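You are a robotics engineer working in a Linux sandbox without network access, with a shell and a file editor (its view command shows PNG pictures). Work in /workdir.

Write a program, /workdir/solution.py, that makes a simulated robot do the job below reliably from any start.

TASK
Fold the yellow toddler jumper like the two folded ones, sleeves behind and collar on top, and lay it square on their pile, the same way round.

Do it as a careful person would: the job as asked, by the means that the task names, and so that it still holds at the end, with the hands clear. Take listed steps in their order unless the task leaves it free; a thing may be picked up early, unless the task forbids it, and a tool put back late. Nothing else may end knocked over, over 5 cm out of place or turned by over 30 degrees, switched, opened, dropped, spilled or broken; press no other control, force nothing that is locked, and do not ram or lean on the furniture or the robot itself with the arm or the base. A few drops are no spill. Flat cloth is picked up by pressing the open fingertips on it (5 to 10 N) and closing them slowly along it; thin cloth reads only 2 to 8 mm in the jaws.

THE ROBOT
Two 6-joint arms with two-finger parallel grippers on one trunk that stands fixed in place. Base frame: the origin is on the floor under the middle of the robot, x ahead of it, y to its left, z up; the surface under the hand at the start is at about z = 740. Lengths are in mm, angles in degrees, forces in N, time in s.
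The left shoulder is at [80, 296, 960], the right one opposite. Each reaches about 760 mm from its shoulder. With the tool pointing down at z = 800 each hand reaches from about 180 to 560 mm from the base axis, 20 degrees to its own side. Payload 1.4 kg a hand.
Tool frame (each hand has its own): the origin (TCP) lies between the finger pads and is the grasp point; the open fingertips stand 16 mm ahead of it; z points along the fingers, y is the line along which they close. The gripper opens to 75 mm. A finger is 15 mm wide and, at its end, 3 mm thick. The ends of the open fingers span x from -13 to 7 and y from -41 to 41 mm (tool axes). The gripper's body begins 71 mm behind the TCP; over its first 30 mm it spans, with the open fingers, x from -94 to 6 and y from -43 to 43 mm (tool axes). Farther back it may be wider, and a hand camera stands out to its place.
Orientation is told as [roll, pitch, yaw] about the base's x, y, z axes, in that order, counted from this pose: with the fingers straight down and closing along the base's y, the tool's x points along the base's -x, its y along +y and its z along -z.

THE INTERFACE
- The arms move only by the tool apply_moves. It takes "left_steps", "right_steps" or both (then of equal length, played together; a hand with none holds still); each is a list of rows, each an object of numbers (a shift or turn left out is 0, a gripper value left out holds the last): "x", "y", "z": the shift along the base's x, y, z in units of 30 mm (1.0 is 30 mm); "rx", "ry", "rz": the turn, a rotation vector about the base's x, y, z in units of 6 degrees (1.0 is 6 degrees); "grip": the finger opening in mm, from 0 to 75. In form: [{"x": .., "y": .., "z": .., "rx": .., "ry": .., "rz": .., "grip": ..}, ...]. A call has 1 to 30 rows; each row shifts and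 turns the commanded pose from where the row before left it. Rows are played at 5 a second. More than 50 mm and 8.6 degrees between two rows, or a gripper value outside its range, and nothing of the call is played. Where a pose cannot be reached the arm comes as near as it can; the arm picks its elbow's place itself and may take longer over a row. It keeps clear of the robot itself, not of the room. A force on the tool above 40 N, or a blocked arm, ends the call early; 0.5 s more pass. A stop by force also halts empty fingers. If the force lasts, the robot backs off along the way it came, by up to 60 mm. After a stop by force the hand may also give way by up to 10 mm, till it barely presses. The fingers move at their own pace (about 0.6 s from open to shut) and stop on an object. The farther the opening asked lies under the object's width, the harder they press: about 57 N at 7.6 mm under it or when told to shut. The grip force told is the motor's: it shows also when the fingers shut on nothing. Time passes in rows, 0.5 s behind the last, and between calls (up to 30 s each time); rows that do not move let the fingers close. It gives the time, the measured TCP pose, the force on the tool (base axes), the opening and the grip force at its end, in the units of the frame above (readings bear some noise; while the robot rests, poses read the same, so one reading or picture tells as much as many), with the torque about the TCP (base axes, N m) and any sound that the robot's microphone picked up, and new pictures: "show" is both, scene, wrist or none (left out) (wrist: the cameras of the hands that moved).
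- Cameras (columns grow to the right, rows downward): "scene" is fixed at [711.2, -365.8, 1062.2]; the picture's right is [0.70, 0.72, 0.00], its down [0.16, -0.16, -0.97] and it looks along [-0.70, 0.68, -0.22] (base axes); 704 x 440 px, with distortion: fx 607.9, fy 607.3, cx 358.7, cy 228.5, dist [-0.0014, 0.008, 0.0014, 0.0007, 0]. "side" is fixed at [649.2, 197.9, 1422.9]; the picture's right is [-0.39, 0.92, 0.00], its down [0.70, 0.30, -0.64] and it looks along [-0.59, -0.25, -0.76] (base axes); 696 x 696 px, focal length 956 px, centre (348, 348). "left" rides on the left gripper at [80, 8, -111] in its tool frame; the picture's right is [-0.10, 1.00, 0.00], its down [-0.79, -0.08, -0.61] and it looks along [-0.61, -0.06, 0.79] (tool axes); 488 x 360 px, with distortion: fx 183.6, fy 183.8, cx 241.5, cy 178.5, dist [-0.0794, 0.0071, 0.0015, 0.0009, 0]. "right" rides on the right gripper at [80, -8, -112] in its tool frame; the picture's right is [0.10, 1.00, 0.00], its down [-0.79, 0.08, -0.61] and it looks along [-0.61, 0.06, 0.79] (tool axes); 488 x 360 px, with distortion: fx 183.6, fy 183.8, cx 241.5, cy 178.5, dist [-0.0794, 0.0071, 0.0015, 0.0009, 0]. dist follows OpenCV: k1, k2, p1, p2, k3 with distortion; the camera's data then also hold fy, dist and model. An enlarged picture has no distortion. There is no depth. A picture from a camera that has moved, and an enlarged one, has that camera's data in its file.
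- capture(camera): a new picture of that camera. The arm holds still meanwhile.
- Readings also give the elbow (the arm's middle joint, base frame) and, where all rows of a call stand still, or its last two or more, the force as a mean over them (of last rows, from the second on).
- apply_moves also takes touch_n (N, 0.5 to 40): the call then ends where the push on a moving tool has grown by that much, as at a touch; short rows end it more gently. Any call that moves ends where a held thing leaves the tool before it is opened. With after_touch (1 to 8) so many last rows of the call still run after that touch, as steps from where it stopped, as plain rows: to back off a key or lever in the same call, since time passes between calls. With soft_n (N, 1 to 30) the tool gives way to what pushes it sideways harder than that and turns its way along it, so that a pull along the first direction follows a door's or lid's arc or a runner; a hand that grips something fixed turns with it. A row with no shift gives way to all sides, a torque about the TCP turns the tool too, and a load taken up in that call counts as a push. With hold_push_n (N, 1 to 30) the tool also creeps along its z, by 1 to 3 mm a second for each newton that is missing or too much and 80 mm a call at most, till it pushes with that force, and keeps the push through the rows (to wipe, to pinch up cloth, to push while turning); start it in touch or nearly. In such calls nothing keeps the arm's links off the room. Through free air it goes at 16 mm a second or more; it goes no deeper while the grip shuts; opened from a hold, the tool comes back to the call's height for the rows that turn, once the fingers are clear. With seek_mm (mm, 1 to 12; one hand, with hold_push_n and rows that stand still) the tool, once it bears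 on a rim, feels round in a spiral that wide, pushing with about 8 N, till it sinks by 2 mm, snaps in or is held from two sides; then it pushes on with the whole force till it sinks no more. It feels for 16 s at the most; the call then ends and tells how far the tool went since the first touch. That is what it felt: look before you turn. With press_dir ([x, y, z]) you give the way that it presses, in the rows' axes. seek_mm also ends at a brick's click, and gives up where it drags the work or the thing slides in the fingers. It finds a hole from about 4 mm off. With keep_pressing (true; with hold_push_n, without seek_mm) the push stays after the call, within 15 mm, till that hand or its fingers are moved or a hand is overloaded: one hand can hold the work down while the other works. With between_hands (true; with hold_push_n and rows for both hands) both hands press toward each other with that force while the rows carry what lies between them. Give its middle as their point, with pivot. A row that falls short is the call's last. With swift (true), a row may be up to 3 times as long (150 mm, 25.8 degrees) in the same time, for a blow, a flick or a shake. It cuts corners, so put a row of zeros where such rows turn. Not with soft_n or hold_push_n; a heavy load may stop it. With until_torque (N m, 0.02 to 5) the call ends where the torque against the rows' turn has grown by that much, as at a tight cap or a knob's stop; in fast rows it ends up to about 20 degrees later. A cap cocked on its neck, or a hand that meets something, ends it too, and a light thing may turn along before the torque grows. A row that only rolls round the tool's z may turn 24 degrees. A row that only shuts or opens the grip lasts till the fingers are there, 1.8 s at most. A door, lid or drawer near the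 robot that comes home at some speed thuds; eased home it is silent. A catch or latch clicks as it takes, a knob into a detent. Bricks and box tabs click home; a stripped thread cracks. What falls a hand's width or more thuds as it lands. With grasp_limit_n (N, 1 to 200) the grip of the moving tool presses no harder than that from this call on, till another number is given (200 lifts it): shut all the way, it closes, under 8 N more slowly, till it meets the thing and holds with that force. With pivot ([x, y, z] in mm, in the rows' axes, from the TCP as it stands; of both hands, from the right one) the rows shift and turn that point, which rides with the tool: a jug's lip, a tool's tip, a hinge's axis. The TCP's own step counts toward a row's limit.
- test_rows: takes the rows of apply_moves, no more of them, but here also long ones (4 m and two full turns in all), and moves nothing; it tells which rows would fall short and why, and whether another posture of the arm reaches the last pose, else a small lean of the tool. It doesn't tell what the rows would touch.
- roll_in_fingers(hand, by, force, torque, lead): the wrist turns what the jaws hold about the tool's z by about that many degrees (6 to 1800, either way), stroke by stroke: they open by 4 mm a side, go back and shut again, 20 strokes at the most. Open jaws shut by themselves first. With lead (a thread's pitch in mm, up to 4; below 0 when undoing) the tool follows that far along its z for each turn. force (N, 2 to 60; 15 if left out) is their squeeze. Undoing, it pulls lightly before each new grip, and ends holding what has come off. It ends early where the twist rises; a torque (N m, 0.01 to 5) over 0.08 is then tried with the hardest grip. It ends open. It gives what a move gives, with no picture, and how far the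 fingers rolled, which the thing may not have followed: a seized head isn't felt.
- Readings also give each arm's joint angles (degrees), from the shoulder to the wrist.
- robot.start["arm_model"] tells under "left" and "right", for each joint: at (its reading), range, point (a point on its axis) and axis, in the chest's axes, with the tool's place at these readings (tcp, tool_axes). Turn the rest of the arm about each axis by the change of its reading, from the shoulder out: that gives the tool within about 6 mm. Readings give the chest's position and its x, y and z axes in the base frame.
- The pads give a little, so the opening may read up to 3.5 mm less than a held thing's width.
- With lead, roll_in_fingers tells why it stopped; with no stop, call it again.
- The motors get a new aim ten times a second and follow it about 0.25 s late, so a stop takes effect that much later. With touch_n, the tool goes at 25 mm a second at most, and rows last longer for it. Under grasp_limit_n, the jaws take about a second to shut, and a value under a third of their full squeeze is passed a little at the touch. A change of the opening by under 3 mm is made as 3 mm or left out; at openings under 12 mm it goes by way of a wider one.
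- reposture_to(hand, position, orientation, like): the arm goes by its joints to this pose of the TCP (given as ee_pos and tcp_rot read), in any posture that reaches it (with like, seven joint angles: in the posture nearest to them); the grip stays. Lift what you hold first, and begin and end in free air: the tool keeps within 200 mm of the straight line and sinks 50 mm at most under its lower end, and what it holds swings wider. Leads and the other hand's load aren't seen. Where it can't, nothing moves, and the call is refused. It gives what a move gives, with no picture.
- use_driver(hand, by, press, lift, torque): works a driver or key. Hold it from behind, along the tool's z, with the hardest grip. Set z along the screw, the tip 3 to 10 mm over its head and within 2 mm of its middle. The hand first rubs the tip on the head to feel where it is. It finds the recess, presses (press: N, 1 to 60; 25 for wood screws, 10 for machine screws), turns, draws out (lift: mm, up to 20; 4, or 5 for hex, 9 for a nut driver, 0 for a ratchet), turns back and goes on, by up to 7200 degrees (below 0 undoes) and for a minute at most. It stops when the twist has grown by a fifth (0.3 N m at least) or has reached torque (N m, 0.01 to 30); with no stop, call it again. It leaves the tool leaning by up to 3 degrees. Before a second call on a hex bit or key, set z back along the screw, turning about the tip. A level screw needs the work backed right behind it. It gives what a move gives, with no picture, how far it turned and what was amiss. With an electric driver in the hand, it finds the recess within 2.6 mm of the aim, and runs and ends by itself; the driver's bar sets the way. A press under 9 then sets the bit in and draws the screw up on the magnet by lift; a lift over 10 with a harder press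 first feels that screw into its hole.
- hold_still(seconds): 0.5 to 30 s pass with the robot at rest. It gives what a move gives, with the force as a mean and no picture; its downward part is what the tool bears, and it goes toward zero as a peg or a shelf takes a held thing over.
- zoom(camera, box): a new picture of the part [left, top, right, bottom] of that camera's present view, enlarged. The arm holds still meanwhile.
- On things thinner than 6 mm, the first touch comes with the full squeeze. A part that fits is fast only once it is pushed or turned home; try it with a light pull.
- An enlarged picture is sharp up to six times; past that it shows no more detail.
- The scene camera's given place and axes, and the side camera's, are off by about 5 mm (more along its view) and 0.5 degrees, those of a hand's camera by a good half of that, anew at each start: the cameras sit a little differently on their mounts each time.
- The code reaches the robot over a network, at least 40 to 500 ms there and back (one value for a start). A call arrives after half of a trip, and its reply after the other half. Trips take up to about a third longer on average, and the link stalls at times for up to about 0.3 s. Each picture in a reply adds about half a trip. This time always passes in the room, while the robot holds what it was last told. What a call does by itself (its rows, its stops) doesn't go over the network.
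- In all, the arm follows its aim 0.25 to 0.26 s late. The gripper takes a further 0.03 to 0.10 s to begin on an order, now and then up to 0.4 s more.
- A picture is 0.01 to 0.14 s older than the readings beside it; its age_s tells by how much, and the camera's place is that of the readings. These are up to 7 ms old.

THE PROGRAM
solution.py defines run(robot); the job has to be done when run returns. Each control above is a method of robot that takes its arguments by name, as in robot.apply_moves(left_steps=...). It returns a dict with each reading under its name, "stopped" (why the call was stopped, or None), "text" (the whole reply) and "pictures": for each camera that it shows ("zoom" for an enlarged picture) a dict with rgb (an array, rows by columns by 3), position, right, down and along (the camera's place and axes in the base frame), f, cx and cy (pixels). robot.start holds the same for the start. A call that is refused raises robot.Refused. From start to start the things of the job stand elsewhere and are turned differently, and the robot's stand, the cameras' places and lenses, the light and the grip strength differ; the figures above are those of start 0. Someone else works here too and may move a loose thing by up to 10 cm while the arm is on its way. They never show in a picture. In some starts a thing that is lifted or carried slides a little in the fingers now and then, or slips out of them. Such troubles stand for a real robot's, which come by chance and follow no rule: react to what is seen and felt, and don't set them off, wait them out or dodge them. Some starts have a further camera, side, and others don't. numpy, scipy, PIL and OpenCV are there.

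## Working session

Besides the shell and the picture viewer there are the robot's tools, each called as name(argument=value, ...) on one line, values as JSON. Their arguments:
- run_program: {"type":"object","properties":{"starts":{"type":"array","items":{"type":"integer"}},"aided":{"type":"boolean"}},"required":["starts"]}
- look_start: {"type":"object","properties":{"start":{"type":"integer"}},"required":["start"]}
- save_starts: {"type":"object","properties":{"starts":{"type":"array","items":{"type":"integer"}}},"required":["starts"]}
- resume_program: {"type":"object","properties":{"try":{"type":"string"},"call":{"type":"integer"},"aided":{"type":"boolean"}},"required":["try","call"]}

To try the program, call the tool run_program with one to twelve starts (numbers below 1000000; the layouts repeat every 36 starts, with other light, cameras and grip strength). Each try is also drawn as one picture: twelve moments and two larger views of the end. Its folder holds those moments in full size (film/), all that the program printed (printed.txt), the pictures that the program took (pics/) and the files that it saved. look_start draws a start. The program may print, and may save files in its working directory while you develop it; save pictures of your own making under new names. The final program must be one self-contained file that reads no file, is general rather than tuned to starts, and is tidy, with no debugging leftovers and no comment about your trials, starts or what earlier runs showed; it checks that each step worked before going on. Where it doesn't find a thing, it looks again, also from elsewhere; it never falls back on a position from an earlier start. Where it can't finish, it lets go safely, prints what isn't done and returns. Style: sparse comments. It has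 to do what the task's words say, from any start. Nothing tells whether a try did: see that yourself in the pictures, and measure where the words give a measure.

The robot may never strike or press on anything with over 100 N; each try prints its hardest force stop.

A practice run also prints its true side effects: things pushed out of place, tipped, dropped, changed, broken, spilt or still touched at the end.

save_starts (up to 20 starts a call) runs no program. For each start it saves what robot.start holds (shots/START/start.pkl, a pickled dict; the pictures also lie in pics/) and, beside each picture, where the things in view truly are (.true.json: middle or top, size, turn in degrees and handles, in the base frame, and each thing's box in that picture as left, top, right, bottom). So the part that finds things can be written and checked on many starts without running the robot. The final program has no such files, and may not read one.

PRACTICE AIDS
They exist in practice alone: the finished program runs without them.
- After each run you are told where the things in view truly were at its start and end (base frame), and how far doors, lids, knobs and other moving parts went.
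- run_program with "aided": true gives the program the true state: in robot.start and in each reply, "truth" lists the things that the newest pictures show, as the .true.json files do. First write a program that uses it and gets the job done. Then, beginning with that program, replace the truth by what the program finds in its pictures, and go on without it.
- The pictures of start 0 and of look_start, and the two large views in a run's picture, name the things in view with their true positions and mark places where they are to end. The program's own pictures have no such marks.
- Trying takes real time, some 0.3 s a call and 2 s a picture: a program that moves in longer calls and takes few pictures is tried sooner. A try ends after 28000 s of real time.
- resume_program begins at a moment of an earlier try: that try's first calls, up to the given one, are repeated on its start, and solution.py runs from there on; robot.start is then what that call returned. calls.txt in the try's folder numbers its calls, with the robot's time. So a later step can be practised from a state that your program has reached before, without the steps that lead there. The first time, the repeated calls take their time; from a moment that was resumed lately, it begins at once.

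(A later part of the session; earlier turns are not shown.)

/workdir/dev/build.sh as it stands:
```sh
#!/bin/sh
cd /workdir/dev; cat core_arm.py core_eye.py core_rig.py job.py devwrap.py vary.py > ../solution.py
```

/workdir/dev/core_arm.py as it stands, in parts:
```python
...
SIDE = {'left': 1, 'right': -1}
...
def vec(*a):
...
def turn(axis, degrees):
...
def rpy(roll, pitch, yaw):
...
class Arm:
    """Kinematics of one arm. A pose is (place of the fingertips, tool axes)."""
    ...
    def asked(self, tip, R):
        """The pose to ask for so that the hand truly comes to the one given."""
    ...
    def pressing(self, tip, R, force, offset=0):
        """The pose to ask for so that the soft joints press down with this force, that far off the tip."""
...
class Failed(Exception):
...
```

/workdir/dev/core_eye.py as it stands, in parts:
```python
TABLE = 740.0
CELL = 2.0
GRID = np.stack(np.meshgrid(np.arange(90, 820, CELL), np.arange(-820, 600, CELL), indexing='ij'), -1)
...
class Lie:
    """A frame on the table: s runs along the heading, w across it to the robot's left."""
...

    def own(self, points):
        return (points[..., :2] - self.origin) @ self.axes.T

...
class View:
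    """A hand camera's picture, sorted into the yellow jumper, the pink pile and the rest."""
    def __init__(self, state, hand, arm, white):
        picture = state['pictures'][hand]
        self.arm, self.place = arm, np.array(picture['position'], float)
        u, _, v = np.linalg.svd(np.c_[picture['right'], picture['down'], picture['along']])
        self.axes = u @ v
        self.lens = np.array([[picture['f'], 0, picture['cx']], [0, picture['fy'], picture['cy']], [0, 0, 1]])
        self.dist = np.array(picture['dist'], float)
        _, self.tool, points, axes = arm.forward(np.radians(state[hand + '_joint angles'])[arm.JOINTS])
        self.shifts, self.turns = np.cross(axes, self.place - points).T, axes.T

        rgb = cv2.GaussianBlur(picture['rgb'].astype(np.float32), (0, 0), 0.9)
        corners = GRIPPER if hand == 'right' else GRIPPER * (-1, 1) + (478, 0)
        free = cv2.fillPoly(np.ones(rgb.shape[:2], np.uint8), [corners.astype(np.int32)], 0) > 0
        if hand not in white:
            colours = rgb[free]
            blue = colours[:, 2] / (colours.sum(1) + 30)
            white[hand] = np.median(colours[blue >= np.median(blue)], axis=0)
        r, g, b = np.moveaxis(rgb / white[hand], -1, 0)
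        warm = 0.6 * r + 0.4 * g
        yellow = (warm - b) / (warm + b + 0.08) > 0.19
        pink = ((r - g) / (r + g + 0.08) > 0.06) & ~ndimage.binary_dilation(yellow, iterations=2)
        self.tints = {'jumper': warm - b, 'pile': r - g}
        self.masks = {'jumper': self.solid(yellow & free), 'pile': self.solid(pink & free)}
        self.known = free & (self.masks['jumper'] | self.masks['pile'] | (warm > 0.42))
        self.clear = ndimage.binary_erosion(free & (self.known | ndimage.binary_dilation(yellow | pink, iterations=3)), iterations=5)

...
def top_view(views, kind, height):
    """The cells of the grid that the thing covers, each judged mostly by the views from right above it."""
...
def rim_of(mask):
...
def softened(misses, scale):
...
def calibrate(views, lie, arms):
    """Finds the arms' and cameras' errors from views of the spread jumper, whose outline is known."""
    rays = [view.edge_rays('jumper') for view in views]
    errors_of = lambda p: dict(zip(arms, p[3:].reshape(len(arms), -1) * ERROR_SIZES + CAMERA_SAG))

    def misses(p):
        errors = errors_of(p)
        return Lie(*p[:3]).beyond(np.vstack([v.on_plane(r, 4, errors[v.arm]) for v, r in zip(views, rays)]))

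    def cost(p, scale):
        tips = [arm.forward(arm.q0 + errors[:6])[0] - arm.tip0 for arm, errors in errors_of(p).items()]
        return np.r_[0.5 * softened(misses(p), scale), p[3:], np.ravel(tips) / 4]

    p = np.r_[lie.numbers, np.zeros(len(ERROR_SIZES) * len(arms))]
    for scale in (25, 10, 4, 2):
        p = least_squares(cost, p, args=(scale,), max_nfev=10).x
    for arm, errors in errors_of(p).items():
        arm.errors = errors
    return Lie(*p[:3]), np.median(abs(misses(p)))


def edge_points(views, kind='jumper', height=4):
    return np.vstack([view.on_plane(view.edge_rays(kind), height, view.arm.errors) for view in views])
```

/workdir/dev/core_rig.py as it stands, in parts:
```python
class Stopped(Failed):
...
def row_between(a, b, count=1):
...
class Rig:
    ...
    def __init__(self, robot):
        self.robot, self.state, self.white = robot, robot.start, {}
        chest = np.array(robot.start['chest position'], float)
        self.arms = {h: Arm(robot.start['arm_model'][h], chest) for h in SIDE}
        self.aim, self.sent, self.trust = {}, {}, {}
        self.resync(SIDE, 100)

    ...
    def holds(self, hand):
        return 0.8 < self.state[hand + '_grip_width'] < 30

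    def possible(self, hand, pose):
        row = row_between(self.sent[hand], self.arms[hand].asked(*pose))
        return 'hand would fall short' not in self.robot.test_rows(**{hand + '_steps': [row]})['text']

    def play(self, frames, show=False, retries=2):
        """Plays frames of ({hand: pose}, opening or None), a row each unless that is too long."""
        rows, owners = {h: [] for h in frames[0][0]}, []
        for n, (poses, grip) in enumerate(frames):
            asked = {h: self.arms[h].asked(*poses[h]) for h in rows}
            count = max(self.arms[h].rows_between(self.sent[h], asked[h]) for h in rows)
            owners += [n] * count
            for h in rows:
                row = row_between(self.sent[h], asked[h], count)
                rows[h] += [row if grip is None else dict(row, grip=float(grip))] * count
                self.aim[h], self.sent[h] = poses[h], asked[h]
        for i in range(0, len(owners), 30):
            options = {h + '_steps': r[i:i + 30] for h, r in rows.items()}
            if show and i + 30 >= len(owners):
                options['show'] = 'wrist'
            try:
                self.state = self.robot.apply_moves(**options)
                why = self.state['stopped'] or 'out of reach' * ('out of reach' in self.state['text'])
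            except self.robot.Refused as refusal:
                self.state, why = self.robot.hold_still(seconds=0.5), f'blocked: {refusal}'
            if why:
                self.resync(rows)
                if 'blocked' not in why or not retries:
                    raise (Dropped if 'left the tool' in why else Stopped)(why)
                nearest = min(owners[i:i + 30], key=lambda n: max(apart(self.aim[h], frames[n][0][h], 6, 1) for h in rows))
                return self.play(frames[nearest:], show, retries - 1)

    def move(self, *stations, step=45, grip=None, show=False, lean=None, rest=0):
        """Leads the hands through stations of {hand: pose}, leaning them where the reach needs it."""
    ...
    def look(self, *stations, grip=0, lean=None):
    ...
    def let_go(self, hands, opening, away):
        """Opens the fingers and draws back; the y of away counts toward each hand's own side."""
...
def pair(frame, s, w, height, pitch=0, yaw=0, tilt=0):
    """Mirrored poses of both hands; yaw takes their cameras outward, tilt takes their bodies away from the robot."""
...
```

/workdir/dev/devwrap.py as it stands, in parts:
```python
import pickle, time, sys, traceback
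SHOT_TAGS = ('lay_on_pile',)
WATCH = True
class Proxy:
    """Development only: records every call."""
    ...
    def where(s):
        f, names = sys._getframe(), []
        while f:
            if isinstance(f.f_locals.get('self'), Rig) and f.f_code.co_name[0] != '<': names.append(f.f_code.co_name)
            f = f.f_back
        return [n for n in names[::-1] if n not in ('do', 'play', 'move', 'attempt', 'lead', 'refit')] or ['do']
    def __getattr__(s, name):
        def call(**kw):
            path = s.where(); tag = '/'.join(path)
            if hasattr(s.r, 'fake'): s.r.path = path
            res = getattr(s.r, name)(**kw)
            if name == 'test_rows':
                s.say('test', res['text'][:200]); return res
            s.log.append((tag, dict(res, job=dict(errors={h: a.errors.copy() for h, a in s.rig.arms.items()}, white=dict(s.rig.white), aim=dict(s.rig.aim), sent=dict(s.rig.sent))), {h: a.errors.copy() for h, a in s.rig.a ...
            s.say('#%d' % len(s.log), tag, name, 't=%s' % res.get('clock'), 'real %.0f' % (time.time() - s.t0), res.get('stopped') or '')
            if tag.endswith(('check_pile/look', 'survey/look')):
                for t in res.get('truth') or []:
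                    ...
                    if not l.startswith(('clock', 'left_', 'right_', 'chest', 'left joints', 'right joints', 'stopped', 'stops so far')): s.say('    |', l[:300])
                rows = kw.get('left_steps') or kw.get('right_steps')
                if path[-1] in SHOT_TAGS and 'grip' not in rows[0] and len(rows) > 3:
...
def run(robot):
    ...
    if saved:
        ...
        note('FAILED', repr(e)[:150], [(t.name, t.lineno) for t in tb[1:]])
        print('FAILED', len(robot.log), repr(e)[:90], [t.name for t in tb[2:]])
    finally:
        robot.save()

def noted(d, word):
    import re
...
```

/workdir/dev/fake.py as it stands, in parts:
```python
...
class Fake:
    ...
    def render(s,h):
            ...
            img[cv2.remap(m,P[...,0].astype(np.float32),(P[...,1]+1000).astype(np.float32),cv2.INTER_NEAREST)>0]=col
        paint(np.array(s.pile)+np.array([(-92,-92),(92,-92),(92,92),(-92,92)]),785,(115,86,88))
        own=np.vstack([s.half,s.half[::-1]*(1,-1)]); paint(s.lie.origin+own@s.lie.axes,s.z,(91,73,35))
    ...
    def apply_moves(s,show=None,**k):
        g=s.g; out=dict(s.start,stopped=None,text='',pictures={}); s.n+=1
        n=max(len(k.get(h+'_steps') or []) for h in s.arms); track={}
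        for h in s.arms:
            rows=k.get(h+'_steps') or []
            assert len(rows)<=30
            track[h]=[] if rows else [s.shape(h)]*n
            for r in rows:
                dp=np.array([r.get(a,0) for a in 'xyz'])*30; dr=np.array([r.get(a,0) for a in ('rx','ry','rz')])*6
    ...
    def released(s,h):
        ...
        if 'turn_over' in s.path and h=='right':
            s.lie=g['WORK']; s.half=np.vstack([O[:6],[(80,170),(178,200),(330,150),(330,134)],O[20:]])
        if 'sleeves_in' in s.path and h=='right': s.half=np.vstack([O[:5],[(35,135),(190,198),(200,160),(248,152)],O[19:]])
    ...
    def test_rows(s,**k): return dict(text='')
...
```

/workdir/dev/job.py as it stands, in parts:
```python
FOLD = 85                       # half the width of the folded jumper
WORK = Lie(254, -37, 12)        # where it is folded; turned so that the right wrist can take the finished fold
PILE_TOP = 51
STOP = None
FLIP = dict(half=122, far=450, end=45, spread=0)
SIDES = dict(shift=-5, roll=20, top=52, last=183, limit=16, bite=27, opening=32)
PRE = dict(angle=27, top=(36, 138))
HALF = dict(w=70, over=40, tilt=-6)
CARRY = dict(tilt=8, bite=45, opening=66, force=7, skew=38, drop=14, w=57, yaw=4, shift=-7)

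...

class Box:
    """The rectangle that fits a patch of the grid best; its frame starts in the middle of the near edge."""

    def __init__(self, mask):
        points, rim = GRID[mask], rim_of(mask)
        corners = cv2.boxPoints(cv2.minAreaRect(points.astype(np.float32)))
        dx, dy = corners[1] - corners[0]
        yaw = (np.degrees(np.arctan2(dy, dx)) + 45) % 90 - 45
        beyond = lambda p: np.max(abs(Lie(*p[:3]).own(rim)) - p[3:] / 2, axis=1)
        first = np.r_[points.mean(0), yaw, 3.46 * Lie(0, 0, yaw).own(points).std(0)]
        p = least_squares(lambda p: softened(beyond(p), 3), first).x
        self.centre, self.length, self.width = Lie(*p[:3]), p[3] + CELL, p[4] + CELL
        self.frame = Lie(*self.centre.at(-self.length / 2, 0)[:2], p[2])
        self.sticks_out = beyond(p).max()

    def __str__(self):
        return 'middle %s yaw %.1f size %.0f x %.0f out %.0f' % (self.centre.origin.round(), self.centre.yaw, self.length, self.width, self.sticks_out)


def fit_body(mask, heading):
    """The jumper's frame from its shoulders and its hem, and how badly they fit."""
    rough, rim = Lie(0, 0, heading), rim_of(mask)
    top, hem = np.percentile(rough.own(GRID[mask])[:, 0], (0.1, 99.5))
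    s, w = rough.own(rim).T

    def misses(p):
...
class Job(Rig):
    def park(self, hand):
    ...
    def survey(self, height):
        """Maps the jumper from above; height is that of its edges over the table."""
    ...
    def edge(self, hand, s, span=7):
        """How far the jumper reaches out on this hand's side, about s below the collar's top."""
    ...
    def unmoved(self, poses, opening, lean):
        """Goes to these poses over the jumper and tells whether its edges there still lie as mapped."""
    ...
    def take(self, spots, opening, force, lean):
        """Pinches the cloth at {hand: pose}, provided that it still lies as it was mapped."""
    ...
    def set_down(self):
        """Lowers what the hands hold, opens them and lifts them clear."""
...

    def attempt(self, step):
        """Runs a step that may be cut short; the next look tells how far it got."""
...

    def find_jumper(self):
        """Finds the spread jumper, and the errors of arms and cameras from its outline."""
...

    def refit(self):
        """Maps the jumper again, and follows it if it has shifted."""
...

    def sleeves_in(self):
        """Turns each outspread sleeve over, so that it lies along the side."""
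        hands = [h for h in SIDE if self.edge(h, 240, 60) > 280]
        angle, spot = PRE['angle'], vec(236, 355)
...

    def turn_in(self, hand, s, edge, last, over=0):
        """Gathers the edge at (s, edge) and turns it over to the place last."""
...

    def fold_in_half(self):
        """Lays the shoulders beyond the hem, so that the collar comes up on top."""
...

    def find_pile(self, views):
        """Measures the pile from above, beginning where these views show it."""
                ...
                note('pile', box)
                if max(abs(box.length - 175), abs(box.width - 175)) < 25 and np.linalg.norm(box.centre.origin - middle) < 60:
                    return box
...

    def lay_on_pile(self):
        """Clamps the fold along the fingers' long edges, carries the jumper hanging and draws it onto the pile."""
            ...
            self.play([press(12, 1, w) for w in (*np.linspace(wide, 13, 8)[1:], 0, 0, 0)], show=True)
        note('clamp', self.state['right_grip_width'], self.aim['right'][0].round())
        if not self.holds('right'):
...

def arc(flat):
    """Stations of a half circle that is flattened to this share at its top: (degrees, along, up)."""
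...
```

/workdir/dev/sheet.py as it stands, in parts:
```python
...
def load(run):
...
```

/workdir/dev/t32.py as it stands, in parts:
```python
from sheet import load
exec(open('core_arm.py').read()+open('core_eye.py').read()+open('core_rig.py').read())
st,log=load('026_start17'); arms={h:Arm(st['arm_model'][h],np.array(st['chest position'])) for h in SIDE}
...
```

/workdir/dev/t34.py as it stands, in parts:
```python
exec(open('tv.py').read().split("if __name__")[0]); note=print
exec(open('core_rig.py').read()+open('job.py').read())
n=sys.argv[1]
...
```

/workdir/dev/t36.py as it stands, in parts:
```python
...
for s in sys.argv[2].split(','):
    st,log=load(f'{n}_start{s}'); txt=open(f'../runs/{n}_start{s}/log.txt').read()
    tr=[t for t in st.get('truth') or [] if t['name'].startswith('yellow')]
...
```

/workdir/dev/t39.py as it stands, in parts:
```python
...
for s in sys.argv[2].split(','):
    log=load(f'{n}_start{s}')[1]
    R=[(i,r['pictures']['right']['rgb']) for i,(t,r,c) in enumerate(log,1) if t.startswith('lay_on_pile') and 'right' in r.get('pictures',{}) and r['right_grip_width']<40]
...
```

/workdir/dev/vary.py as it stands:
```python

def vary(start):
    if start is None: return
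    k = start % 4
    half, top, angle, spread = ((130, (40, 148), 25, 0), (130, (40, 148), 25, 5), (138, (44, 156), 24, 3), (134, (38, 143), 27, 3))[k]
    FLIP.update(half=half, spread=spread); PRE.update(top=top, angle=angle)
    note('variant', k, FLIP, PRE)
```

View /workdir/v/a.png

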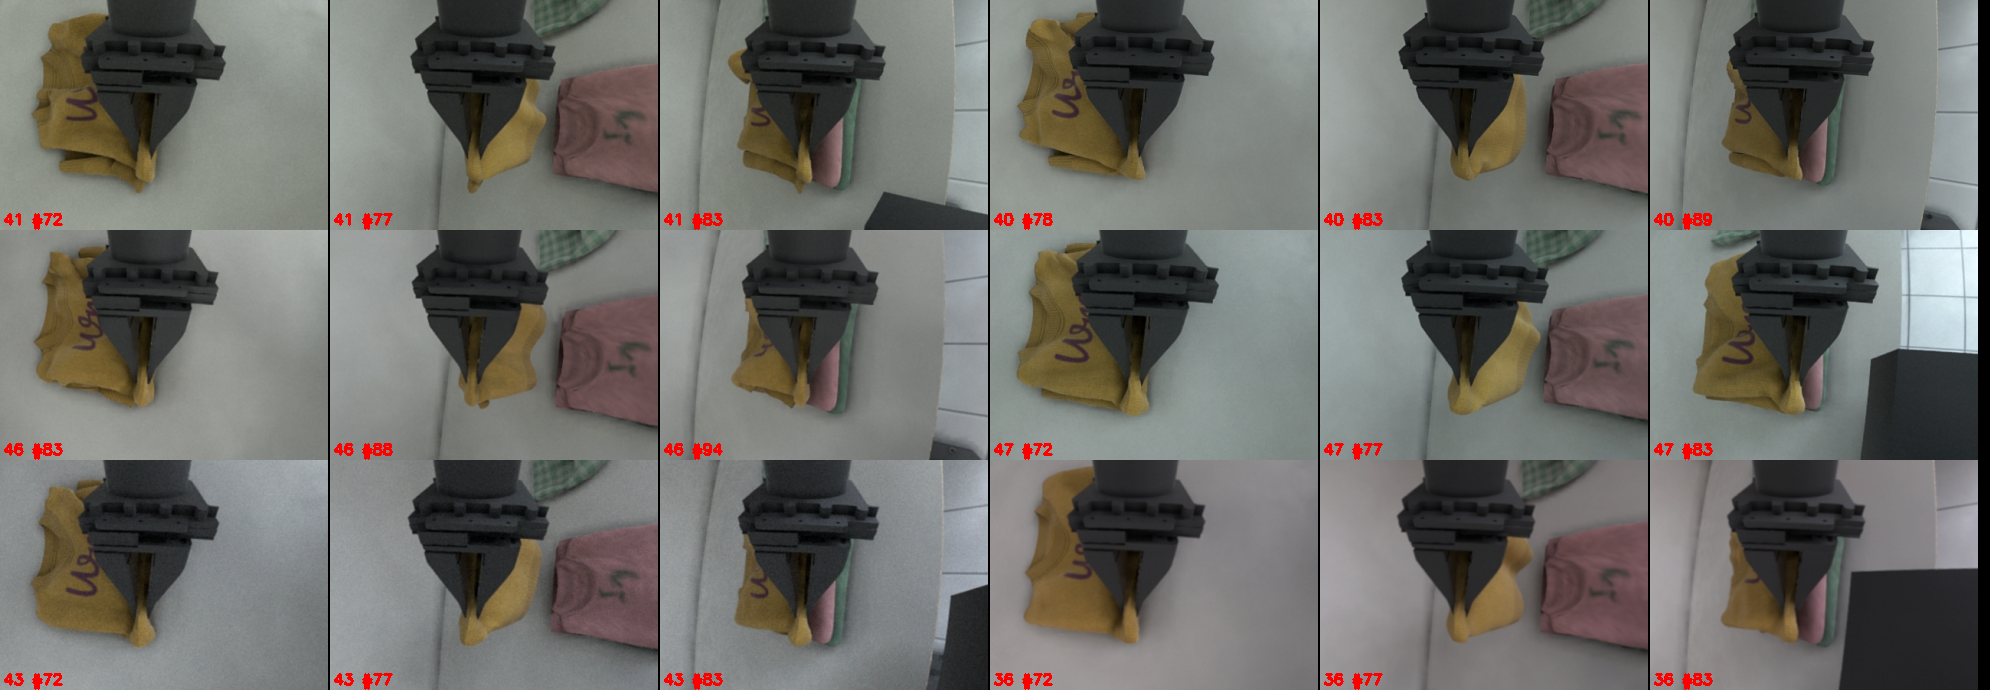

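```bash
cd /workdir/dev; cat > t40.py <<'EOF'
import sys,re
from sheet import load
exec(open('core_arm.py').read()+open('core_eye.py').read()+open('core_rig.py').read()+open('job.py').read())
note=lambda *a:None
n=sys.argv[1]
for s in sys.argv[2].split(','):
    st,log=load(f'{n}_start{s}'); txt=open(f'../runs/{n}_start{s}/log.txt').read()
    arms={h:Arm(st['arm_model'][h],np.array(st['chest position'])) for h in SIDE}
    for h in SIDE: arms[h].errors=log[-1][2][h]
    white=log[-1][1]['job']['white'] if 'job' in log[-1][1] else {}
    out=[s]
    groups=[];prev=None
    for i,(t,r,e) in enumerate(log):
        if t.endswith('survey/look'):
            if prev!=i-1: groups.append([])
            groups[-1]+=[View(r,h,arms[h],white) for h in SIDE if h in r['pictures']]; prev=i
    for g in groups[2:4]:
        lie,miss=fit_body(top_view(g,'jumper',6),12); out.append(f'{lie.numbers.round(1)} {miss:.1f}')
    m=re.search(r'NOTE pile middle \[(.*?)\] yaw (\S+) size (\S+) x (\S+)',txt)
    R=[r for t,r,e in log if t.startswith('lay_on_pile') and 'right' in r.get('pictures',{}) and r['right_grip_width']<40]
    if m and len(R)>1:
        c=Lie(*map(float,m[1].split()),float(m[2])); size=vec(float(m[3]),float(m[4]))
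        pts=edge_points([View(R[1],'right',arms['right'],white)],'pile',40)
        d=np.max(abs(c.own(pts))-size/2,axis=1); out.append(f'pile {size} n {len(pts)} {np.percentile(abs(d),(50,70,80,90)).round(1)}')
    print(*out)
EOF
python3 t40.py 028 36,37,38,39,40,41,42,43,45,46,47,48
```

```text
36 [247.6 -33.9  13.3] 0.8 [247.5 -32.5  13.6] 0.9 pile [170. 171.] n 88 [2.7 4.2 4.6 5.2]
37 [244.5 -31.9   9.6] 1.3 [246.7 -30.9  10.6] 1.0 pile [170. 171.] n 91 [3.  3.9 4.2 5.2]
38 [245.4 -33.5  11.7] 1.0 [247.7 -34.   10.2] 1.0 pile [171. 171.] n 92 [1.4 1.8 2.1 2.4]
39 [240.1 -48.6  12.4] 0.8 [241.4 -48.3  12.2] 1.0 pile [170. 171.] n 81 [2.9 4.2 5.1 5.8]
40 [246.6 -35.4  11.9] 1.4 [249.  -37.7  11.7] 1.0 pile [169. 171.] n 87 [1.8 2.4 3.9 5.2]
41 [246.2 -32.1  10.3] 1.1 [248.8 -32.3   9.2] 1.2 pile [170. 172.] n 87 [2.5 3.3 3.6 4.1]
42 [244.9 -33.4   9.6] 1.3 [246.  -33.3  10.5] 1.2 pile [170. 171.] n 80 [1.9 4.6 5.3 6. ]
43 [242.1 -37.   10.6] 1.0 [243.  -36.2  11. ] 1.1 pile [169. 171.] n 87 [3.5 4.1 4.7 5.6]
45 [238.6 -36.   10.8] 0.7 [241.1 -36.9  11.3] 0.8 pile [172. 171.] n 79 [1.7 2.2 2.5 3.4]
46 [245.7 -33.5  12.9] 1.0 [247.6 -34.5  13.3] 0.8 pile [169. 170.] n 89 [1.4 3.5 4.5 5.2]
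47 [243.1 -35.6  10.9] 0.8 [243.9 -35.8  10.8] 1.0 pile [168. 170.] n 84 [2.4 3.4 3.7 4.2]
48 [235.4 -37.1   8.7] 1.0 [236.9 -37.4   9.1] 1.6
```

```bash
cd /workdir/dev; cp job.py job_028.py; cp core_eye.py core_eye_028.py; cp core_rig.py core_rig_028.py; python3 - <<'EOF'
s=open('core_eye.py').read()
old=s[s.index("    for arm, errors in errors_of(p).items():\n        arm.errors = errors"):s.index("def edge_points")]
new='''    for arm, errors in errors_of(p).items():
        arm.errors = errors
    # A shift of both arms alike does not show in the pictures, so the readings settle it.
    common = np.mean([arm.asked(vec(300, 0, TABLE), rpy(0, 0, 0))[0][0] - 300 for arm in arms])
    for arm in arms:
        arm.errors[12] += common
    return Lie(*p[:3] + (common, 0, 0)), np.median(abs(misses(p)))


'''
open('core_eye.py','w').write(s.replace(old,new))

s=open('core_rig.py').read()
old=s[s.index("    def possible(self"):s.index("    def play(self")]
new='''    def possible(self, hand, pose, opening):
        row = dict(row_between(self.sent[hand], self.arms[hand].asked(*pose)), grip=float(opening))
        return 'hand would fall short' not in self.robot.test_rows(**{hand + '_steps': [row]})['text']

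'''
s=s.replace(old,new).replace("_grip_width'] < 30","_grip_width'] < 25")
open('core_rig.py','w').write(s)

s=open('job.py').read()
s=s.replace("Lie(254, -37, 12)","Lie(264, -35, 12)")
s=s.replace("FLIP = dict(half=122, far=450, end=45, spread=0)","FLIP = dict(half=138, far=445, end=45, spread=3)")
s=s.replace("shift=-5, roll=20, top=52, last=183","shift=-10, roll=20, top=52, last=187")
s=s.replace("PRE = dict(angle=27, top=(36, 138))","PRE = dict(angle=24, top=(44, 156))")
s=s.replace("HALF = dict(w=70, over=40, tilt=-6)","HALF = dict(w=67, over=30, tilt=-7, inset=15, spread=5)")
s=s.replace("yaw=4, shift=-7)","yaw=4, shift=2)")
s=s.replace("STOP = None\n","")
old=s[s.index("class Box:"):s.index("def fit_body")]
new='''class Box:
    """The rectangle that fits a patch of the grid best."""

    def __init__(self, mask):
        points, rim = GRID[mask], rim_of(mask)
        corners = cv2.boxPoints(cv2.minAreaRect(points.astype(np.float32)))
        dx, dy = corners[1] - corners[0]
        yaw = (np.degrees(np.arctan2(dy, dx)) + 45) % 90 - 45
        first = np.r_[points.mean(0), yaw, 3.46 * Lie(0, 0, yaw).own(points).std(0)]
        p = least_squares(lambda p: softened(self.place(p).beyond(rim), 3), first).x
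        self.place(p + (0, 0, 0, CELL, CELL))
        self.sticks_out = self.beyond(rim).max()

    def place(self, numbers):
        self.centre, self.size = Lie(*numbers[:3]), numbers[3:]
        return self

    def beyond(self, points):
        return np.max(abs(self.centre.own(points)) - self.size / 2, axis=1)

    def __str__(self):
        return 'middle %s yaw %.1f size %.0f x %.0f out %.0f' % (self.centre.origin.round(), self.centre.yaw, *self.size, self.sticks_out)


'''
s=s.replace(old,new)
old=s[s.index("    def attempt(self, step)"):s.index("    def find_jumper")]
new='''    def until(self, step, worked, complaint=None, tries=3):
        """Repeats a step until a look shows that it has worked."""
        for _ in range(tries):
            try:
                step()
            except Stopped as stop:
                note('STOP', stop)
                print(f'{step.__name__} was cut short: {stop}')
                self.set_down()
            if worked():
                return
        if complaint:
            raise Failed(complaint)

'''
s=s.replace(old,new)
old=s[s.index("    def refit(self)"):s.index("    def sleeves_in")]
new='''    def refit(self, height, slack):
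        """Maps the jumper again, and follows it if it has shifted by more than the slack."""
        self.survey(height)
        lie, miss = fit_body(self.mask, self.lie.heading)
        if miss > 6:
            raise Failed('the jumper lies rumpled')
        if np.linalg.norm(lie.at(0, 130) - self.lie.at(0, 130)) + 2 * abs(lie.heading - self.lie.heading) > slack:
            self.lie = lie
        note('widths', [[int(self.edge(h, s)) for s in (40, 100, 160, 200, 260, 310, 345)] for h in SIDE])

    def outspread(self):
        return [h for h in SIDE if self.edge(h, 240, 60) > 295]

    def sleeves_are_in(self):
        self.refit(4, 25)
        return not self.outspread()

'''
s=s.replace(old,new)
s=s.replace("hands = [h for h in SIDE if self.edge(h, 240, 60) > 280]","hands = self.outspread()")
s=s.replace("    def turn_in(self,","""    def is_turned_over(self):
        self.refit(5, 0)
        return abs(self.lie.heading) < 90

    def turn_in(self,""")
old=s[s.index("    def fold_in_half"):s.index("    def find_pile")]
new='''    def sides_are_in(self):
        self.refit(8, 15)
        return not any(map(self.flaw, SIDE))

    def fold_in_half(self):
        """Lays the shoulders beyond the hem, so that the collar comes up on top."""
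        frame, w = Box(self.mask).centre, HALF['w']
        own = frame.own(GRID[self.mask])
        spots = {h: HALF['inset'] + own[abs(own[:, 1] - g * w) < 4, 0].min() for h, g in SIDE.items()}
        hem = np.median([own[abs(own[:, 1] - v) < 4, 0].max() for v in range(-60, 61, 10)])
        line = (own[:, 0].min() + hem + HALF['over']) / 2
        note('strip', Box(self.mask), 'top %.0f spots %.0f %.0f hem %.0f' % (own[:, 0].min(), *spots.values(), hem))

        def at(a, along, up, tilt=0):
            return {h: pair(frame, line - (line - s) * along, w + HALF['spread'] * a / 180, 2 + 6 * (a > 0) + a / 9 + (line - s) * up,
                            -33 - a / 26, 97 - a / 11, tilt)[h] for h, s in spots.items()}
        self.move(pair(frame, -120, 110, 120, -25, 70), grip=36)
        self.take(at(0, 1, 0, HALF['tilt']), 36, 7, frame.lean)
        self.move(*[at(*station) for station in arc(0.88)], step=25, lean=frame.lean)
        self.let_go(SIDE, 30, vec(0, 25, 70))

    def is_halved(self):
        self.survey(18)
        return Box(self.mask).size.max() < 260

'''
s=s.replace(old,new)
s=s.replace("max(abs(box.length - 175), abs(box.width - 175)) < 25","abs(box.size - 175).max() < 25")
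old=s[s.index("    def lay_on_pile"):s.index("def arc(")]
new='''    def edgewise(self, frame, s, height, tilt, opening=0):
        """The right hand with its far finger's long edge level along the fold, at s in this frame."""
        R = turn(Z, frame.yaw) @ turn(Y, -tilt) @ turn(X, CARRY['skew']) @ rpy(0, 0, -90)
        return {'right': (frame.at(s, CARRY['w'], height) - opening / 2 * R[:, 1], R)}

    def clamp_fold(self):
        """Shuts the fingers' long edges on the fold, so that the jumper will hang flat."""
        packet, bite, tilt = Box(self.mask), self.bites.pop(0), CARRY['tilt']
        note('packet', packet)
        frame, wide = Lie(*packet.centre.at(-packet.size[0] / 2, 0)[:2], packet.centre.yaw + CARRY['yaw']), bite + 21
        self.clamped = frame, bite

        def press(height, share, opening):
            pose = self.edgewise(frame, bite, height, tilt, opening)['right']
            return {'right': self.arms['right'].pressing(*pose, share * CARRY['force'], CARRY['w'] * frame.lean)}, opening
        self.move({**self.park('left'), **self.edgewise(frame, bite, 120, tilt + 15, wide)}, grip=wide, lean=frame.lean)
        if not self.unmoved(self.edgewise(frame, bite, 60, tilt, wide), wide, frame.lean):
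            raise Stopped('the jumper has moved')
        self.play([press(z, k, wide) for z, k in ((42, 0), (32, 0), (23, 0.1), (16, 0.3), (13, 0.6), (12, 1), (12, 1))])
        with suppress(Dropped):
            self.play([press(12, 1, w) for w in (*np.linspace(wide, 13, 8)[1:], 0, 0, 0)], show=True)
        note('clamp', self.state['right_grip_width'])
        if not 3 < self.state['right_grip_width'] < 15:
            self.play([press(12, 0.5, w) for w in (30, 45, wide)])
            self.move(self.edgewise(frame, bite, 70, tilt, wide), step=15, lean=frame.lean)
            raise Stopped('the fingers did not shut evenly on the fold')

    def is_clamped(self):
        if self.holds('right'):
            return True
        self.survey(18)

    def carry_to_pile(self):
        """Lifts the jumper until it hangs, takes it to the pile and makes sure that the pile is still there."""
        frame, bite = self.clamped
        self.move(*[self.edgewise(frame, bite + s, *rest) for s, *rest in ((5, 45, 20), (40, 120, 35), (50, 250, 42))], step=25, lean=frame.lean)
        for _ in range(3):
            frame = self.pile.centre
            self.move(self.edgewise(frame, 115, 255, 42), step=30, lean=slanted(frame, 'right'))
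            views = self.look(self.edgewise(frame, 115, 255, 42), grip=None, lean=slanted(frame, 'right'))
            points = edge_points(views, 'pile', 40)
            if len(points): note('pile moved?', len(points), np.percentile(abs(self.pile.beyond(points)), (50, 80)).round(1))
            if len(points) > 20 and np.percentile(abs(self.pile.beyond(points)), 80) < 12:
                return
            views = self.look(*[self.edgewise(frame, s, 340, 25) for s in (130, 30)], grip=None, lean=slanted(frame, 'right'))
            self.pile = pile_in(views) or self.pile
        raise Failed('the pile is not to be seen')

    def lay_on_pile(self):
        """Lets the jumper hang just beyond the pile and draws its fold across to the near edge."""
        frame = Lie(*self.pile.centre.at(0, CARRY['shift'])[:2], self.pile.centre.yaw)
        less, lean = 0.57 * (self.clamped[1] - 35), slanted(frame, 'right')
        held, low = less - 76, PILE_TOP + CARRY['drop']

        def lead(*stations, show=False):
            self.move(*[self.edgewise(frame, *station) for station in stations], step=15, lean=lean, show=show)

        def opened(tilt, opening):
            return self.edgewise(frame, held, low + opening * np.sin(np.radians(tilt)), tilt, opening)
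        endings = [(tilt, wide) for wide in (50, 36) for tilt in (30, 22, 15, 8)]
        end, wide = next(((t, w) for t, w in endings if self.possible('right', opened(t, w + 8)['right'], w)), (8, 28))
        note('end', end, wide)
        lead((120, 228 - less, 45), (114, 196 - less, 45), (68, 178 - less, 42), (20, 148 - less / 2, 25 + end / 2), show=True)
        lead((held + 48, 108, 10 + end * 0.8), (held + 12, 76, end), (held, low, end), show=True)
        with suppress(Stopped):
            self.play([(opened(end, w), w) for w in np.linspace(18, wide, 4)])
        self.move(self.edgewise(frame, held, 140, end, wide), step=15, grip=wide, lean=lean)

    def check_pile(self):
        pile = self.pile.centre
        views = self.look(*[{'right': (pile.at(*place), rpy(0, 0, yaw))} for *place, yaw in ((-10, 20, 250, 0), (50, 20, 220, -20))], grip=75)
        mask = top_view(views, 'jumper', 68)
        if mask.sum() * CELL ** 2 < 10000:
            raise Failed('the jumper does not lie on the pile')
        box = Box(mask)
        note('on pile', box, 'off', (box.centre.origin - pile.origin).round())
        corners = np.array([box.centre.at(*box.size * (a, b) / 2) for a in (-1, 1) for b in (-1, 1)])
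        if abs(abs(pile.own(corners)) - self.pile.size / 2).max() > 28 or box.sticks_out > 18:
            raise Failed('the jumper lies on the pile, but not square and neat')

    def do(self):
        first_views = self.find_jumper()
        self.until(self.sleeves_in, self.sleeves_are_in, 'the sleeves could not be turned in')
        self.until(self.turn_over, self.is_turned_over, 'the jumper could not be turned over')
        self.until(self.sides_in, self.sides_are_in)
        self.until(self.fold_in_half, self.is_halved, 'the jumper could not be folded in half')
        self.move(self.park('left'))
        self.pile, self.bites = self.find_pile(first_views), [CARRY['bite'], 38, 45, 35]
        self.until(self.clamp_fold, self.is_clamped, 'the folded jumper could not be picked up', len(self.bites))
        self.carry_to_pile()
        self.lay_on_pile()
        self.check_pile()


def pile_in(views):
    """The pile's rectangle, if these views show the whole of it."""
    mask = top_view(views, 'pile', 40)
    box = Box(mask) if mask.sum() * CELL ** 2 > 15000 else None
    return box if box and abs(box.size - 172).max() < 18 else None


def slanted(frame, hand):
    """Turning about this takes the hand's body toward the robot and a little inward."""
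    return frame.lean - 0.5 * np.r_[frame.axes[0], 0] * (SIDE[hand] if hand == 'left' else 1)


'''
s=s.replace(old,new)
open('job.py','w').write(s)
EOF
grep -n "0.5 \*" job.py; sed -n '/def find_pile/,/def edgewise/p' job.py
```

```text
206:        held, lean = vec(s, edge - SIDES['bite']), lie.lean - 0.5 * g * np.r_[lie.axes[0], 0]
407:    return frame.lean - 0.5 * np.r_[frame.axes[0], 0] * (SIDE[hand] if hand == 'left' else 1)
    def find_pile(self, views):
        """Measures the pile from above, beginning where these views show it."""
        for x, y in ((400, -400), (330, -600), (480, -550)):
            if top_view(views, 'pile', 45).sum() * CELL ** 2 > 6000:
                break
            views = self.look({'right': (vec(x, y, TABLE + 250), rpy(0, 0, -30))})
        for attempt in range(3):
            mask = top_view(views, 'pile', 40)
            if not mask.any():
                break
            middle = GRID[mask].mean(0)
            views = self.look(*[{'right': (np.r_[middle + shift, TABLE + z], rpy(0, 0, yaw))}
                                for shift, z, yaw in (((-20, 20), 230, 0), ((-50, 50), 150, -30))])
            mask = top_view(views, 'pile', 40)
            if mask.any():
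                box = Box(mask)
                note('pile', box)
                if abs(box.size - 175).max() < 25 and np.linalg.norm(box.centre.origin - middle) < 60:
                    return box
        raise Failed('the pile is not to be seen')

    def edgewise(self, frame, s, height, tilt, opening=0):
```

```bash
cd /workdir/dev; python3 - <<'EOF'
s=open('core_eye.py').read()
s=s.replace('''    def own(self, points):
        return (points[..., :2]''','''    def slant(self, side):
        """Like lean, but the hand's body also goes a little to the left (1) or right (-1)."""
        return self.lean - 0.5 * side * np.r_[self.axes[0], 0]

    def own(self, points):
        return (points[..., :2]''')
open('core_eye.py','w').write(s)
s=open('job.py').read()
s=s[:s.index("def slanted(")]+s[s.index("def arc("):]
s=s.replace("slanted(frame, 'right')","frame.slant(1)").replace("lie.lean - 0.5 * g * np.r_[lie.axes[0], 0]","lie.slant(g)")
s=s.replace("over=30, tilt=-7","over=26, tilt=-7")
old=s[s.index("    def find_pile"):s.index("    def edgewise")]
new='''    def find_pile(self, views):
        """Measures the pile from above, beginning where these views show it."""
        for x, y in ((400, -400), (330, -600), (480, -550), (330, -450)):
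            for _ in range(2):
                mask = top_view(views, 'pile', 42)
                if mask.sum() * CELL ** 2 < 3000:
                    break
                middle = GRID[mask].mean(0)
                views = self.look(*[{'right': (np.r_[middle + shift, TABLE + z], rpy(0, 0, yaw))}
                                    for shift, z, yaw in (((-20, 20), 230, 0), ((-50, 50), 150, -30))])
                box = pile_in(views)
                note('pile', box)
                if box and np.linalg.norm(box.centre.origin - middle) < 60:
                    return box
            views = self.look({'right': (vec(x, y, TABLE + 250), rpy(0, 0, -30))})
        raise Failed('the pile is not to be seen')

'''
s=s.replace(old,new)
s=s.replace('''    def clamp_fold(self):
        """Shuts the fingers' long edges on the fold, so that the jumper will hang flat."""''','''    def pick_up(self):
        """Shuts the fingers' long edges on the fold and lifts it, so that the jumper hangs flat."""''')
s=s.replace("        packet, bite, tilt = Box(self.mask), self.bites.pop(0), CARRY['tilt']\n","        self.bite = bite = self.bites.pop(0)\n        packet, tilt = Box(self.mask), CARRY['tilt']\n")
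s=s.replace("        self.clamped = frame, bite\n","")
s=s.replace('''            raise Stopped('the fingers did not shut evenly on the fold')

    def is_clamped(self):
        if self.holds('right'):
            return True
        self.survey(18)
''','''            raise Stopped('the fingers did not shut evenly on the fold')
        self.move(*[self.edgewise(frame, bite + s, *rest) for s, *rest in ((5, 45, 20), (40, 120, 35), (50, 250, 42))], step=25, lean=frame.lean)

    def is_picked_up(self):
        if not self.holds('right') and not self.is_halved():
            raise Failed('the jumper has come unfolded')
        return self.holds('right')
''')
s=s.replace('''        """Lifts the jumper until it hangs, takes it to the pile and makes sure that the pile is still there."""
        frame, bite = self.clamped
        self.move(*[self.edgewise(frame, bite + s, *rest) for s, *rest in ((5, 45, 20), (40, 120, 35), (50, 250, 42))], step=25, lean=frame.lean)
''','''        """Takes the hanging jumper to the pile and makes sure that the pile is still there."""
''')
s=s.replace("self.clamped[1]","self.bite").replace("self.until(self.clamp_fold, self.is_clamped,","self.until(self.pick_up, self.is_picked_up,")
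s=s.replace("        self.until(self.sides_in, self.sides_are_in)\n","        self.until(self.sides_in, self.sides_are_in)\n        if 'side' in map(self.flaw, SIDE):\n            raise Failed('the sides could not be turned in')\n")
open('job.py','w').write(s)
s=open('devwrap.py').read()
s=s.replace("('do', 'play', 'move', 'attempt', 'lead', 'refit')","('do', 'play', 'move', 'until', 'lead', 'refit', 'sleeves_are_in', 'is_turned_over', 'sides_are_in', 'is_halved', 'is_picked_up')")
a=s.index("                rows = kw.get('left_steps') or"); b=s.index("            return res\n        return call")
s=s[:a]+s[b:]
s=s.replace("SHOT_TAGS = ('lay_on_pile',)\nWATCH = True\n","")
s=s.replace("        print('FAILED', len(robot.log), repr(e)[:90], [t.name for t in tb[2:]])\n","        print('FAILED', len(robot.log), repr(e)[:90], [t.name for t in tb[2:]])\n        if isinstance(e, Failed): job.set_down()\n")
s=s[:s.index("def noted(")]
open('devwrap.py','w').write(s)
s=open('fake.py').read()
s=s.replace("        g=s.g; out=dict(s.start,stopped=None,text='',pictures={}); s.n+=1\n","""        g=s.g; out=dict(s.start,stopped=None,text='',pictures={}); s.n+=1
        mv=os.environ.get('MOVE','').split(',')
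        if mv[0] and mv[0] in s.path and not hasattr(s,'moved'):
            s.moved=1; d=np.array([float(mv[2]),float(mv[3])])
            if mv[1]=='pile': s.pile=tuple(np.array(s.pile)+d)
            else: s.lie=g['Lie'](*(s.lie.origin+d),s.lie.heading+float(mv[4]))
""")
s=s.replace("s.lie=g['WORK']; s.half=np.vstack([O[:6],[(80,170),(178,200),(330,150),(330,134)],O[20:]])","s.lie=g['WORK']; s.half=np.vstack([O[:6],[(80,170),(178,210),(330,150),(330,134)],O[20:]])")
open('fake.py','w').write(s)
open('vary.py','w').write('''
def vary(start):
    if start is None: return
    k = start % 3
    half, top, angle, spread = ((138, (44, 156), 24, 3), (134, (42, 152), 24.5, 3), (142, (46, 160), 24, 2))[k]
    FLIP.update(half=half, spread=spread); PRE.update(top=top, angle=angle)
    note('variant', k, FLIP, PRE)
''')
EOF
./build.sh; V=1 python3 fake.py 0 15 2>&1 | grep -v "moved? \|pinch" | cut -c1-160; MOVE=carry_to_pile,pile,70,-70 V=1 python3 fake.py 2 | tail -9;  MOVE=carry_to_pile,pile,-70,60 V=1 python3 fake.py 15 | tail -9
```

```text
NOTE variant 0 {'half': 138, 'far': 445, 'end': 45, 'spread': 3} {'angle': 24, 'top': (44, 156)}
NOTE jumper [546.5  99.7 180. ] miss 0.3 18 [array([ 0. ,  0.2, -0.4,  0.4,  0. ,  0. ]), array([ 0. ,  0.2, -0.4,  0.4, -0. , -0. ])]
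NOTE body [545.  100.3 180.  369. ] miss 0.2 0.8
NOTE widths [[138, 162, 188, 176, 150, 140, 136], [137, 161, 185, 177, 147, 139, 133]]
NOTE body [265.5 -34.   12.  368.1] miss 0.6 1.1
NOTE widths [[147, 179, 203, 199, 176, 156, 132], [148, 179, 202, 200, 176, 157, 133]]
NOTE turn in left [180. 208. 170. -21.]
NOTE turn in right [180. 207. 170. -20.]
NOTE body [266.6 -34.1  12.1 357.5] miss 0.8 2.7
NOTE widths [[91, 90, 89, 89, 89, 89, 89], [92, 91, 91, 90, 91, 90, 91]]
NOTE strip middle [443.   3.] yaw 12.1 size 357 x 181 out 8 top -187 spots -159 -156 hem 178
NOTE pile middle [ 305. -453.] yaw 0.1 size 187 x 188 out 4
NOTE packet middle [553.  26.] yaw 12.1 size 189 x 182 out 2
NOTE clamp 4
NOTE end 30 50
NOTE on pile middle [ 308. -453.] yaw 0.1 size 190 x 184 out 1 off [3. 0.]
NOTE variant 0 {'half': 138, 'far': 445, 'end': 45, 'spread': 3} {'angle': 24, 'top': (44, 156)}
NOTE jumper [650.3 -99.7 180. ] miss 0.3 18 [array([ 0. ,  0.1, -0.3,  0.4,  0. , -0. ]), array([ 0. ,  0.1, -0.2,  0.2,  0. , -0. ])]
NOTE body [648.7 -99.4 180.  369.4] miss 0.7 1.3
NOTE widths [[137, 161, 187, 175, 149, 139, 133], [138, 162, 186, 178, 148, 140, 134]]
NOTE body [265.4 -34.3  12.  368.6] miss 0.6 1.2
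NOTE widths [[149, 178, 204, 202, 177, 156, 131], [148, 179, 202, 200, 178, 158, 132]]
NOTE turn in left [180. 208. 170. -21.]
NOTE turn in right [180. 207. 170. -20.]
NOTE body [266.6 -34.4  12.3 358.2] miss 0.8 2.5
NOTE widths [[91, 90, 89, 90, 90, 89, 90], [92, 90, 91, 90, 90, 90, 90]]
NOTE strip middle [443.   3.] yaw 12.1 size 358 x 181 out 8 top -187 spots -159 -158 hem 178
NOTE pile middle [ 405. -604.] yaw 0.1 size 188 x 188 out 1
NOTE packet middle [553.  27.] yaw 12.0 size 189 x 182 out 1
NOTE clamp 4
NOTE end 30 50
NOTE on pile middle [ 408. -603.] yaw 0.1 size 191 x 185 out 1 off [3. 0.]
start 0
  time 203 calls 81
start 15
  time 207 calls 81
NOTE packet middle [553.  26.] yaw 12.1 size 189 x 181 out 1
NOTE moved? 80 [2.8 3.4 4.4]
NOTE clamp 4
NOTE pile moved? 104 [68.6 72.7]
NOTE pile moved? 89 [1.4 1.9]
NOTE end 30 50
NOTE on pile middle [ 428. -523.] yaw 0.1 size 190 x 184 out 1 off [5. 3.]
start 2
  time 210 calls 85
NOTE moved? 79 [2.7 3.3 4. ]
NOTE clamp 4
NOTE pile moved? 24 [22.8 47.3]
NOTE pile moved? 24 [22.8 47.3]
NOTE pile moved? 24 [22.8 47.3]
NOTE FAILED Failed('the pile is not to be seen') [('do', 831), ('carry_to_pile', 786)]
start 15
FAILED 85 Failed('the pile is not to be seen') ['carry_to_pile']
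  time 220 calls 88
```

```bash
cd /workdir/dev; sed -i 's/np.array(\[(-92,-92),(92,-92),(92,92),(-92,92)\]),785/np.array([(-85,-85),(85,-85),(85,85),(-85,85)]),782/' fake.py; for m in -70,60 -100,0 100,0 0,100 0,-100; do echo $m; MOVE=carry_to_pile,pile,$m V=1 python3 fake.py 12 | grep "pile\|FAIL\|unre\|low"; done; for m in sleeves_in,j,60,-70,8 turn_over,j,-40,80,-10 sides_in,j,70,60,10 fold_in_half,j,60,-60,-8 pick_up,j,-60,60,6; do echo $m;  MOVE=$m V=1 python3 fake.py 4 | grep "on pile\|FAIL\|unre\|low\|cut short\|close"; done
```

```text
-70,60
NOTE pile middle [ 403. -453.] yaw 0.0 size 172 x 173 out 1
NOTE pile moved? 68 [59.8 60. ]
NOTE pile moved? 90 [0.5 0.9]
NOTE on pile middle [ 338. -394.] yaw 0.1 size 190 x 185 out 1 off [6. 1.]
-100,0
NOTE pile middle [ 403. -453.] yaw 0.0 size 172 x 173 out 1
NOTE pile moved? 55 [15.3 56.9]
NOTE pile moved? 90 [0.7 1.2]
NOTE on pile middle [ 308. -454.] yaw 0.1 size 190 x 185 out 1 off [6. 1.]
100,0
NOTE pile middle [ 403. -453.] yaw 0.0 size 172 x 173 out 1
NOTE pile moved? 84 [28.5 65.4]
NOTE pile moved? 82 [0.6 0.8]
NOTE on pile middle [ 508. -453.] yaw 0.1 size 191 x 185 out 0 off [5. 1.]
0,100
NOTE pile middle [ 403. -453.] yaw 0.0 size 172 x 173 out 1
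NOTE pile moved? 92 [ 70.2 100.2]
NOTE pile moved? 89 [0.6 0.9]
NOTE on pile middle [ 408. -354.] yaw 0.1 size 191 x 185 out 0 off [5. 1.]
0,-100
NOTE pile middle [ 403. -453.] yaw 0.0 size 172 x 173 out 1
NOTE pile moved? 70 [ 69.2 101.9]
NOTE pile moved? 81 [1.2 1.5]
NOTE on pile middle [ 408. -553.] yaw 0.1 size 191 x 185 out 0 off [6. 2.]
sleeves_in,j,60,-70,8
NOTE on pile middle [ 358. -553.] yaw 0.0 size 190 x 185 out 1 off [5. 0.]
sleeves_in was cut short: the jumper has moved
turn_over,j,-40,80,-10
NOTE on pile middle [ 358. -553.] yaw 0.0 size 190 x 185 out 1 off [5. 0.]
turn_over was cut short: the jumper has moved
sides_in,j,70,60,10
NOTE FAILED Failed('a place is out of reach') [('do', 830), ('until', 557), ('pick_up', 759), ('press', 755), ('pressing', 116)]
sides_in was cut short: the jumper has moved
  hands close 66 ['sides_in', 'turn_in'] [327. 286. 925.] [530. -26. 922.]
FAILED 76 Failed('a place is out of reach') ['until', 'pick_up', 'press', 'pressing']
fold_in_half,j,60,-60,-8
NOTE on pile middle [ 358. -553.] yaw 0.0 size 190 x 185 out 1 off [5. 0.]
fold_in_half was cut short: the jumper has moved
  hands close 67 ['survey', 'look'] [327. 125. 960.] [ 327. -126.  960.]
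pick_up,j,-60,60,6
NOTE on pile middle [ 358. -553.] yaw 0.0 size 190 x 185 out 1 off [5. 0.]
pick_up was cut short: the jumper has moved
```

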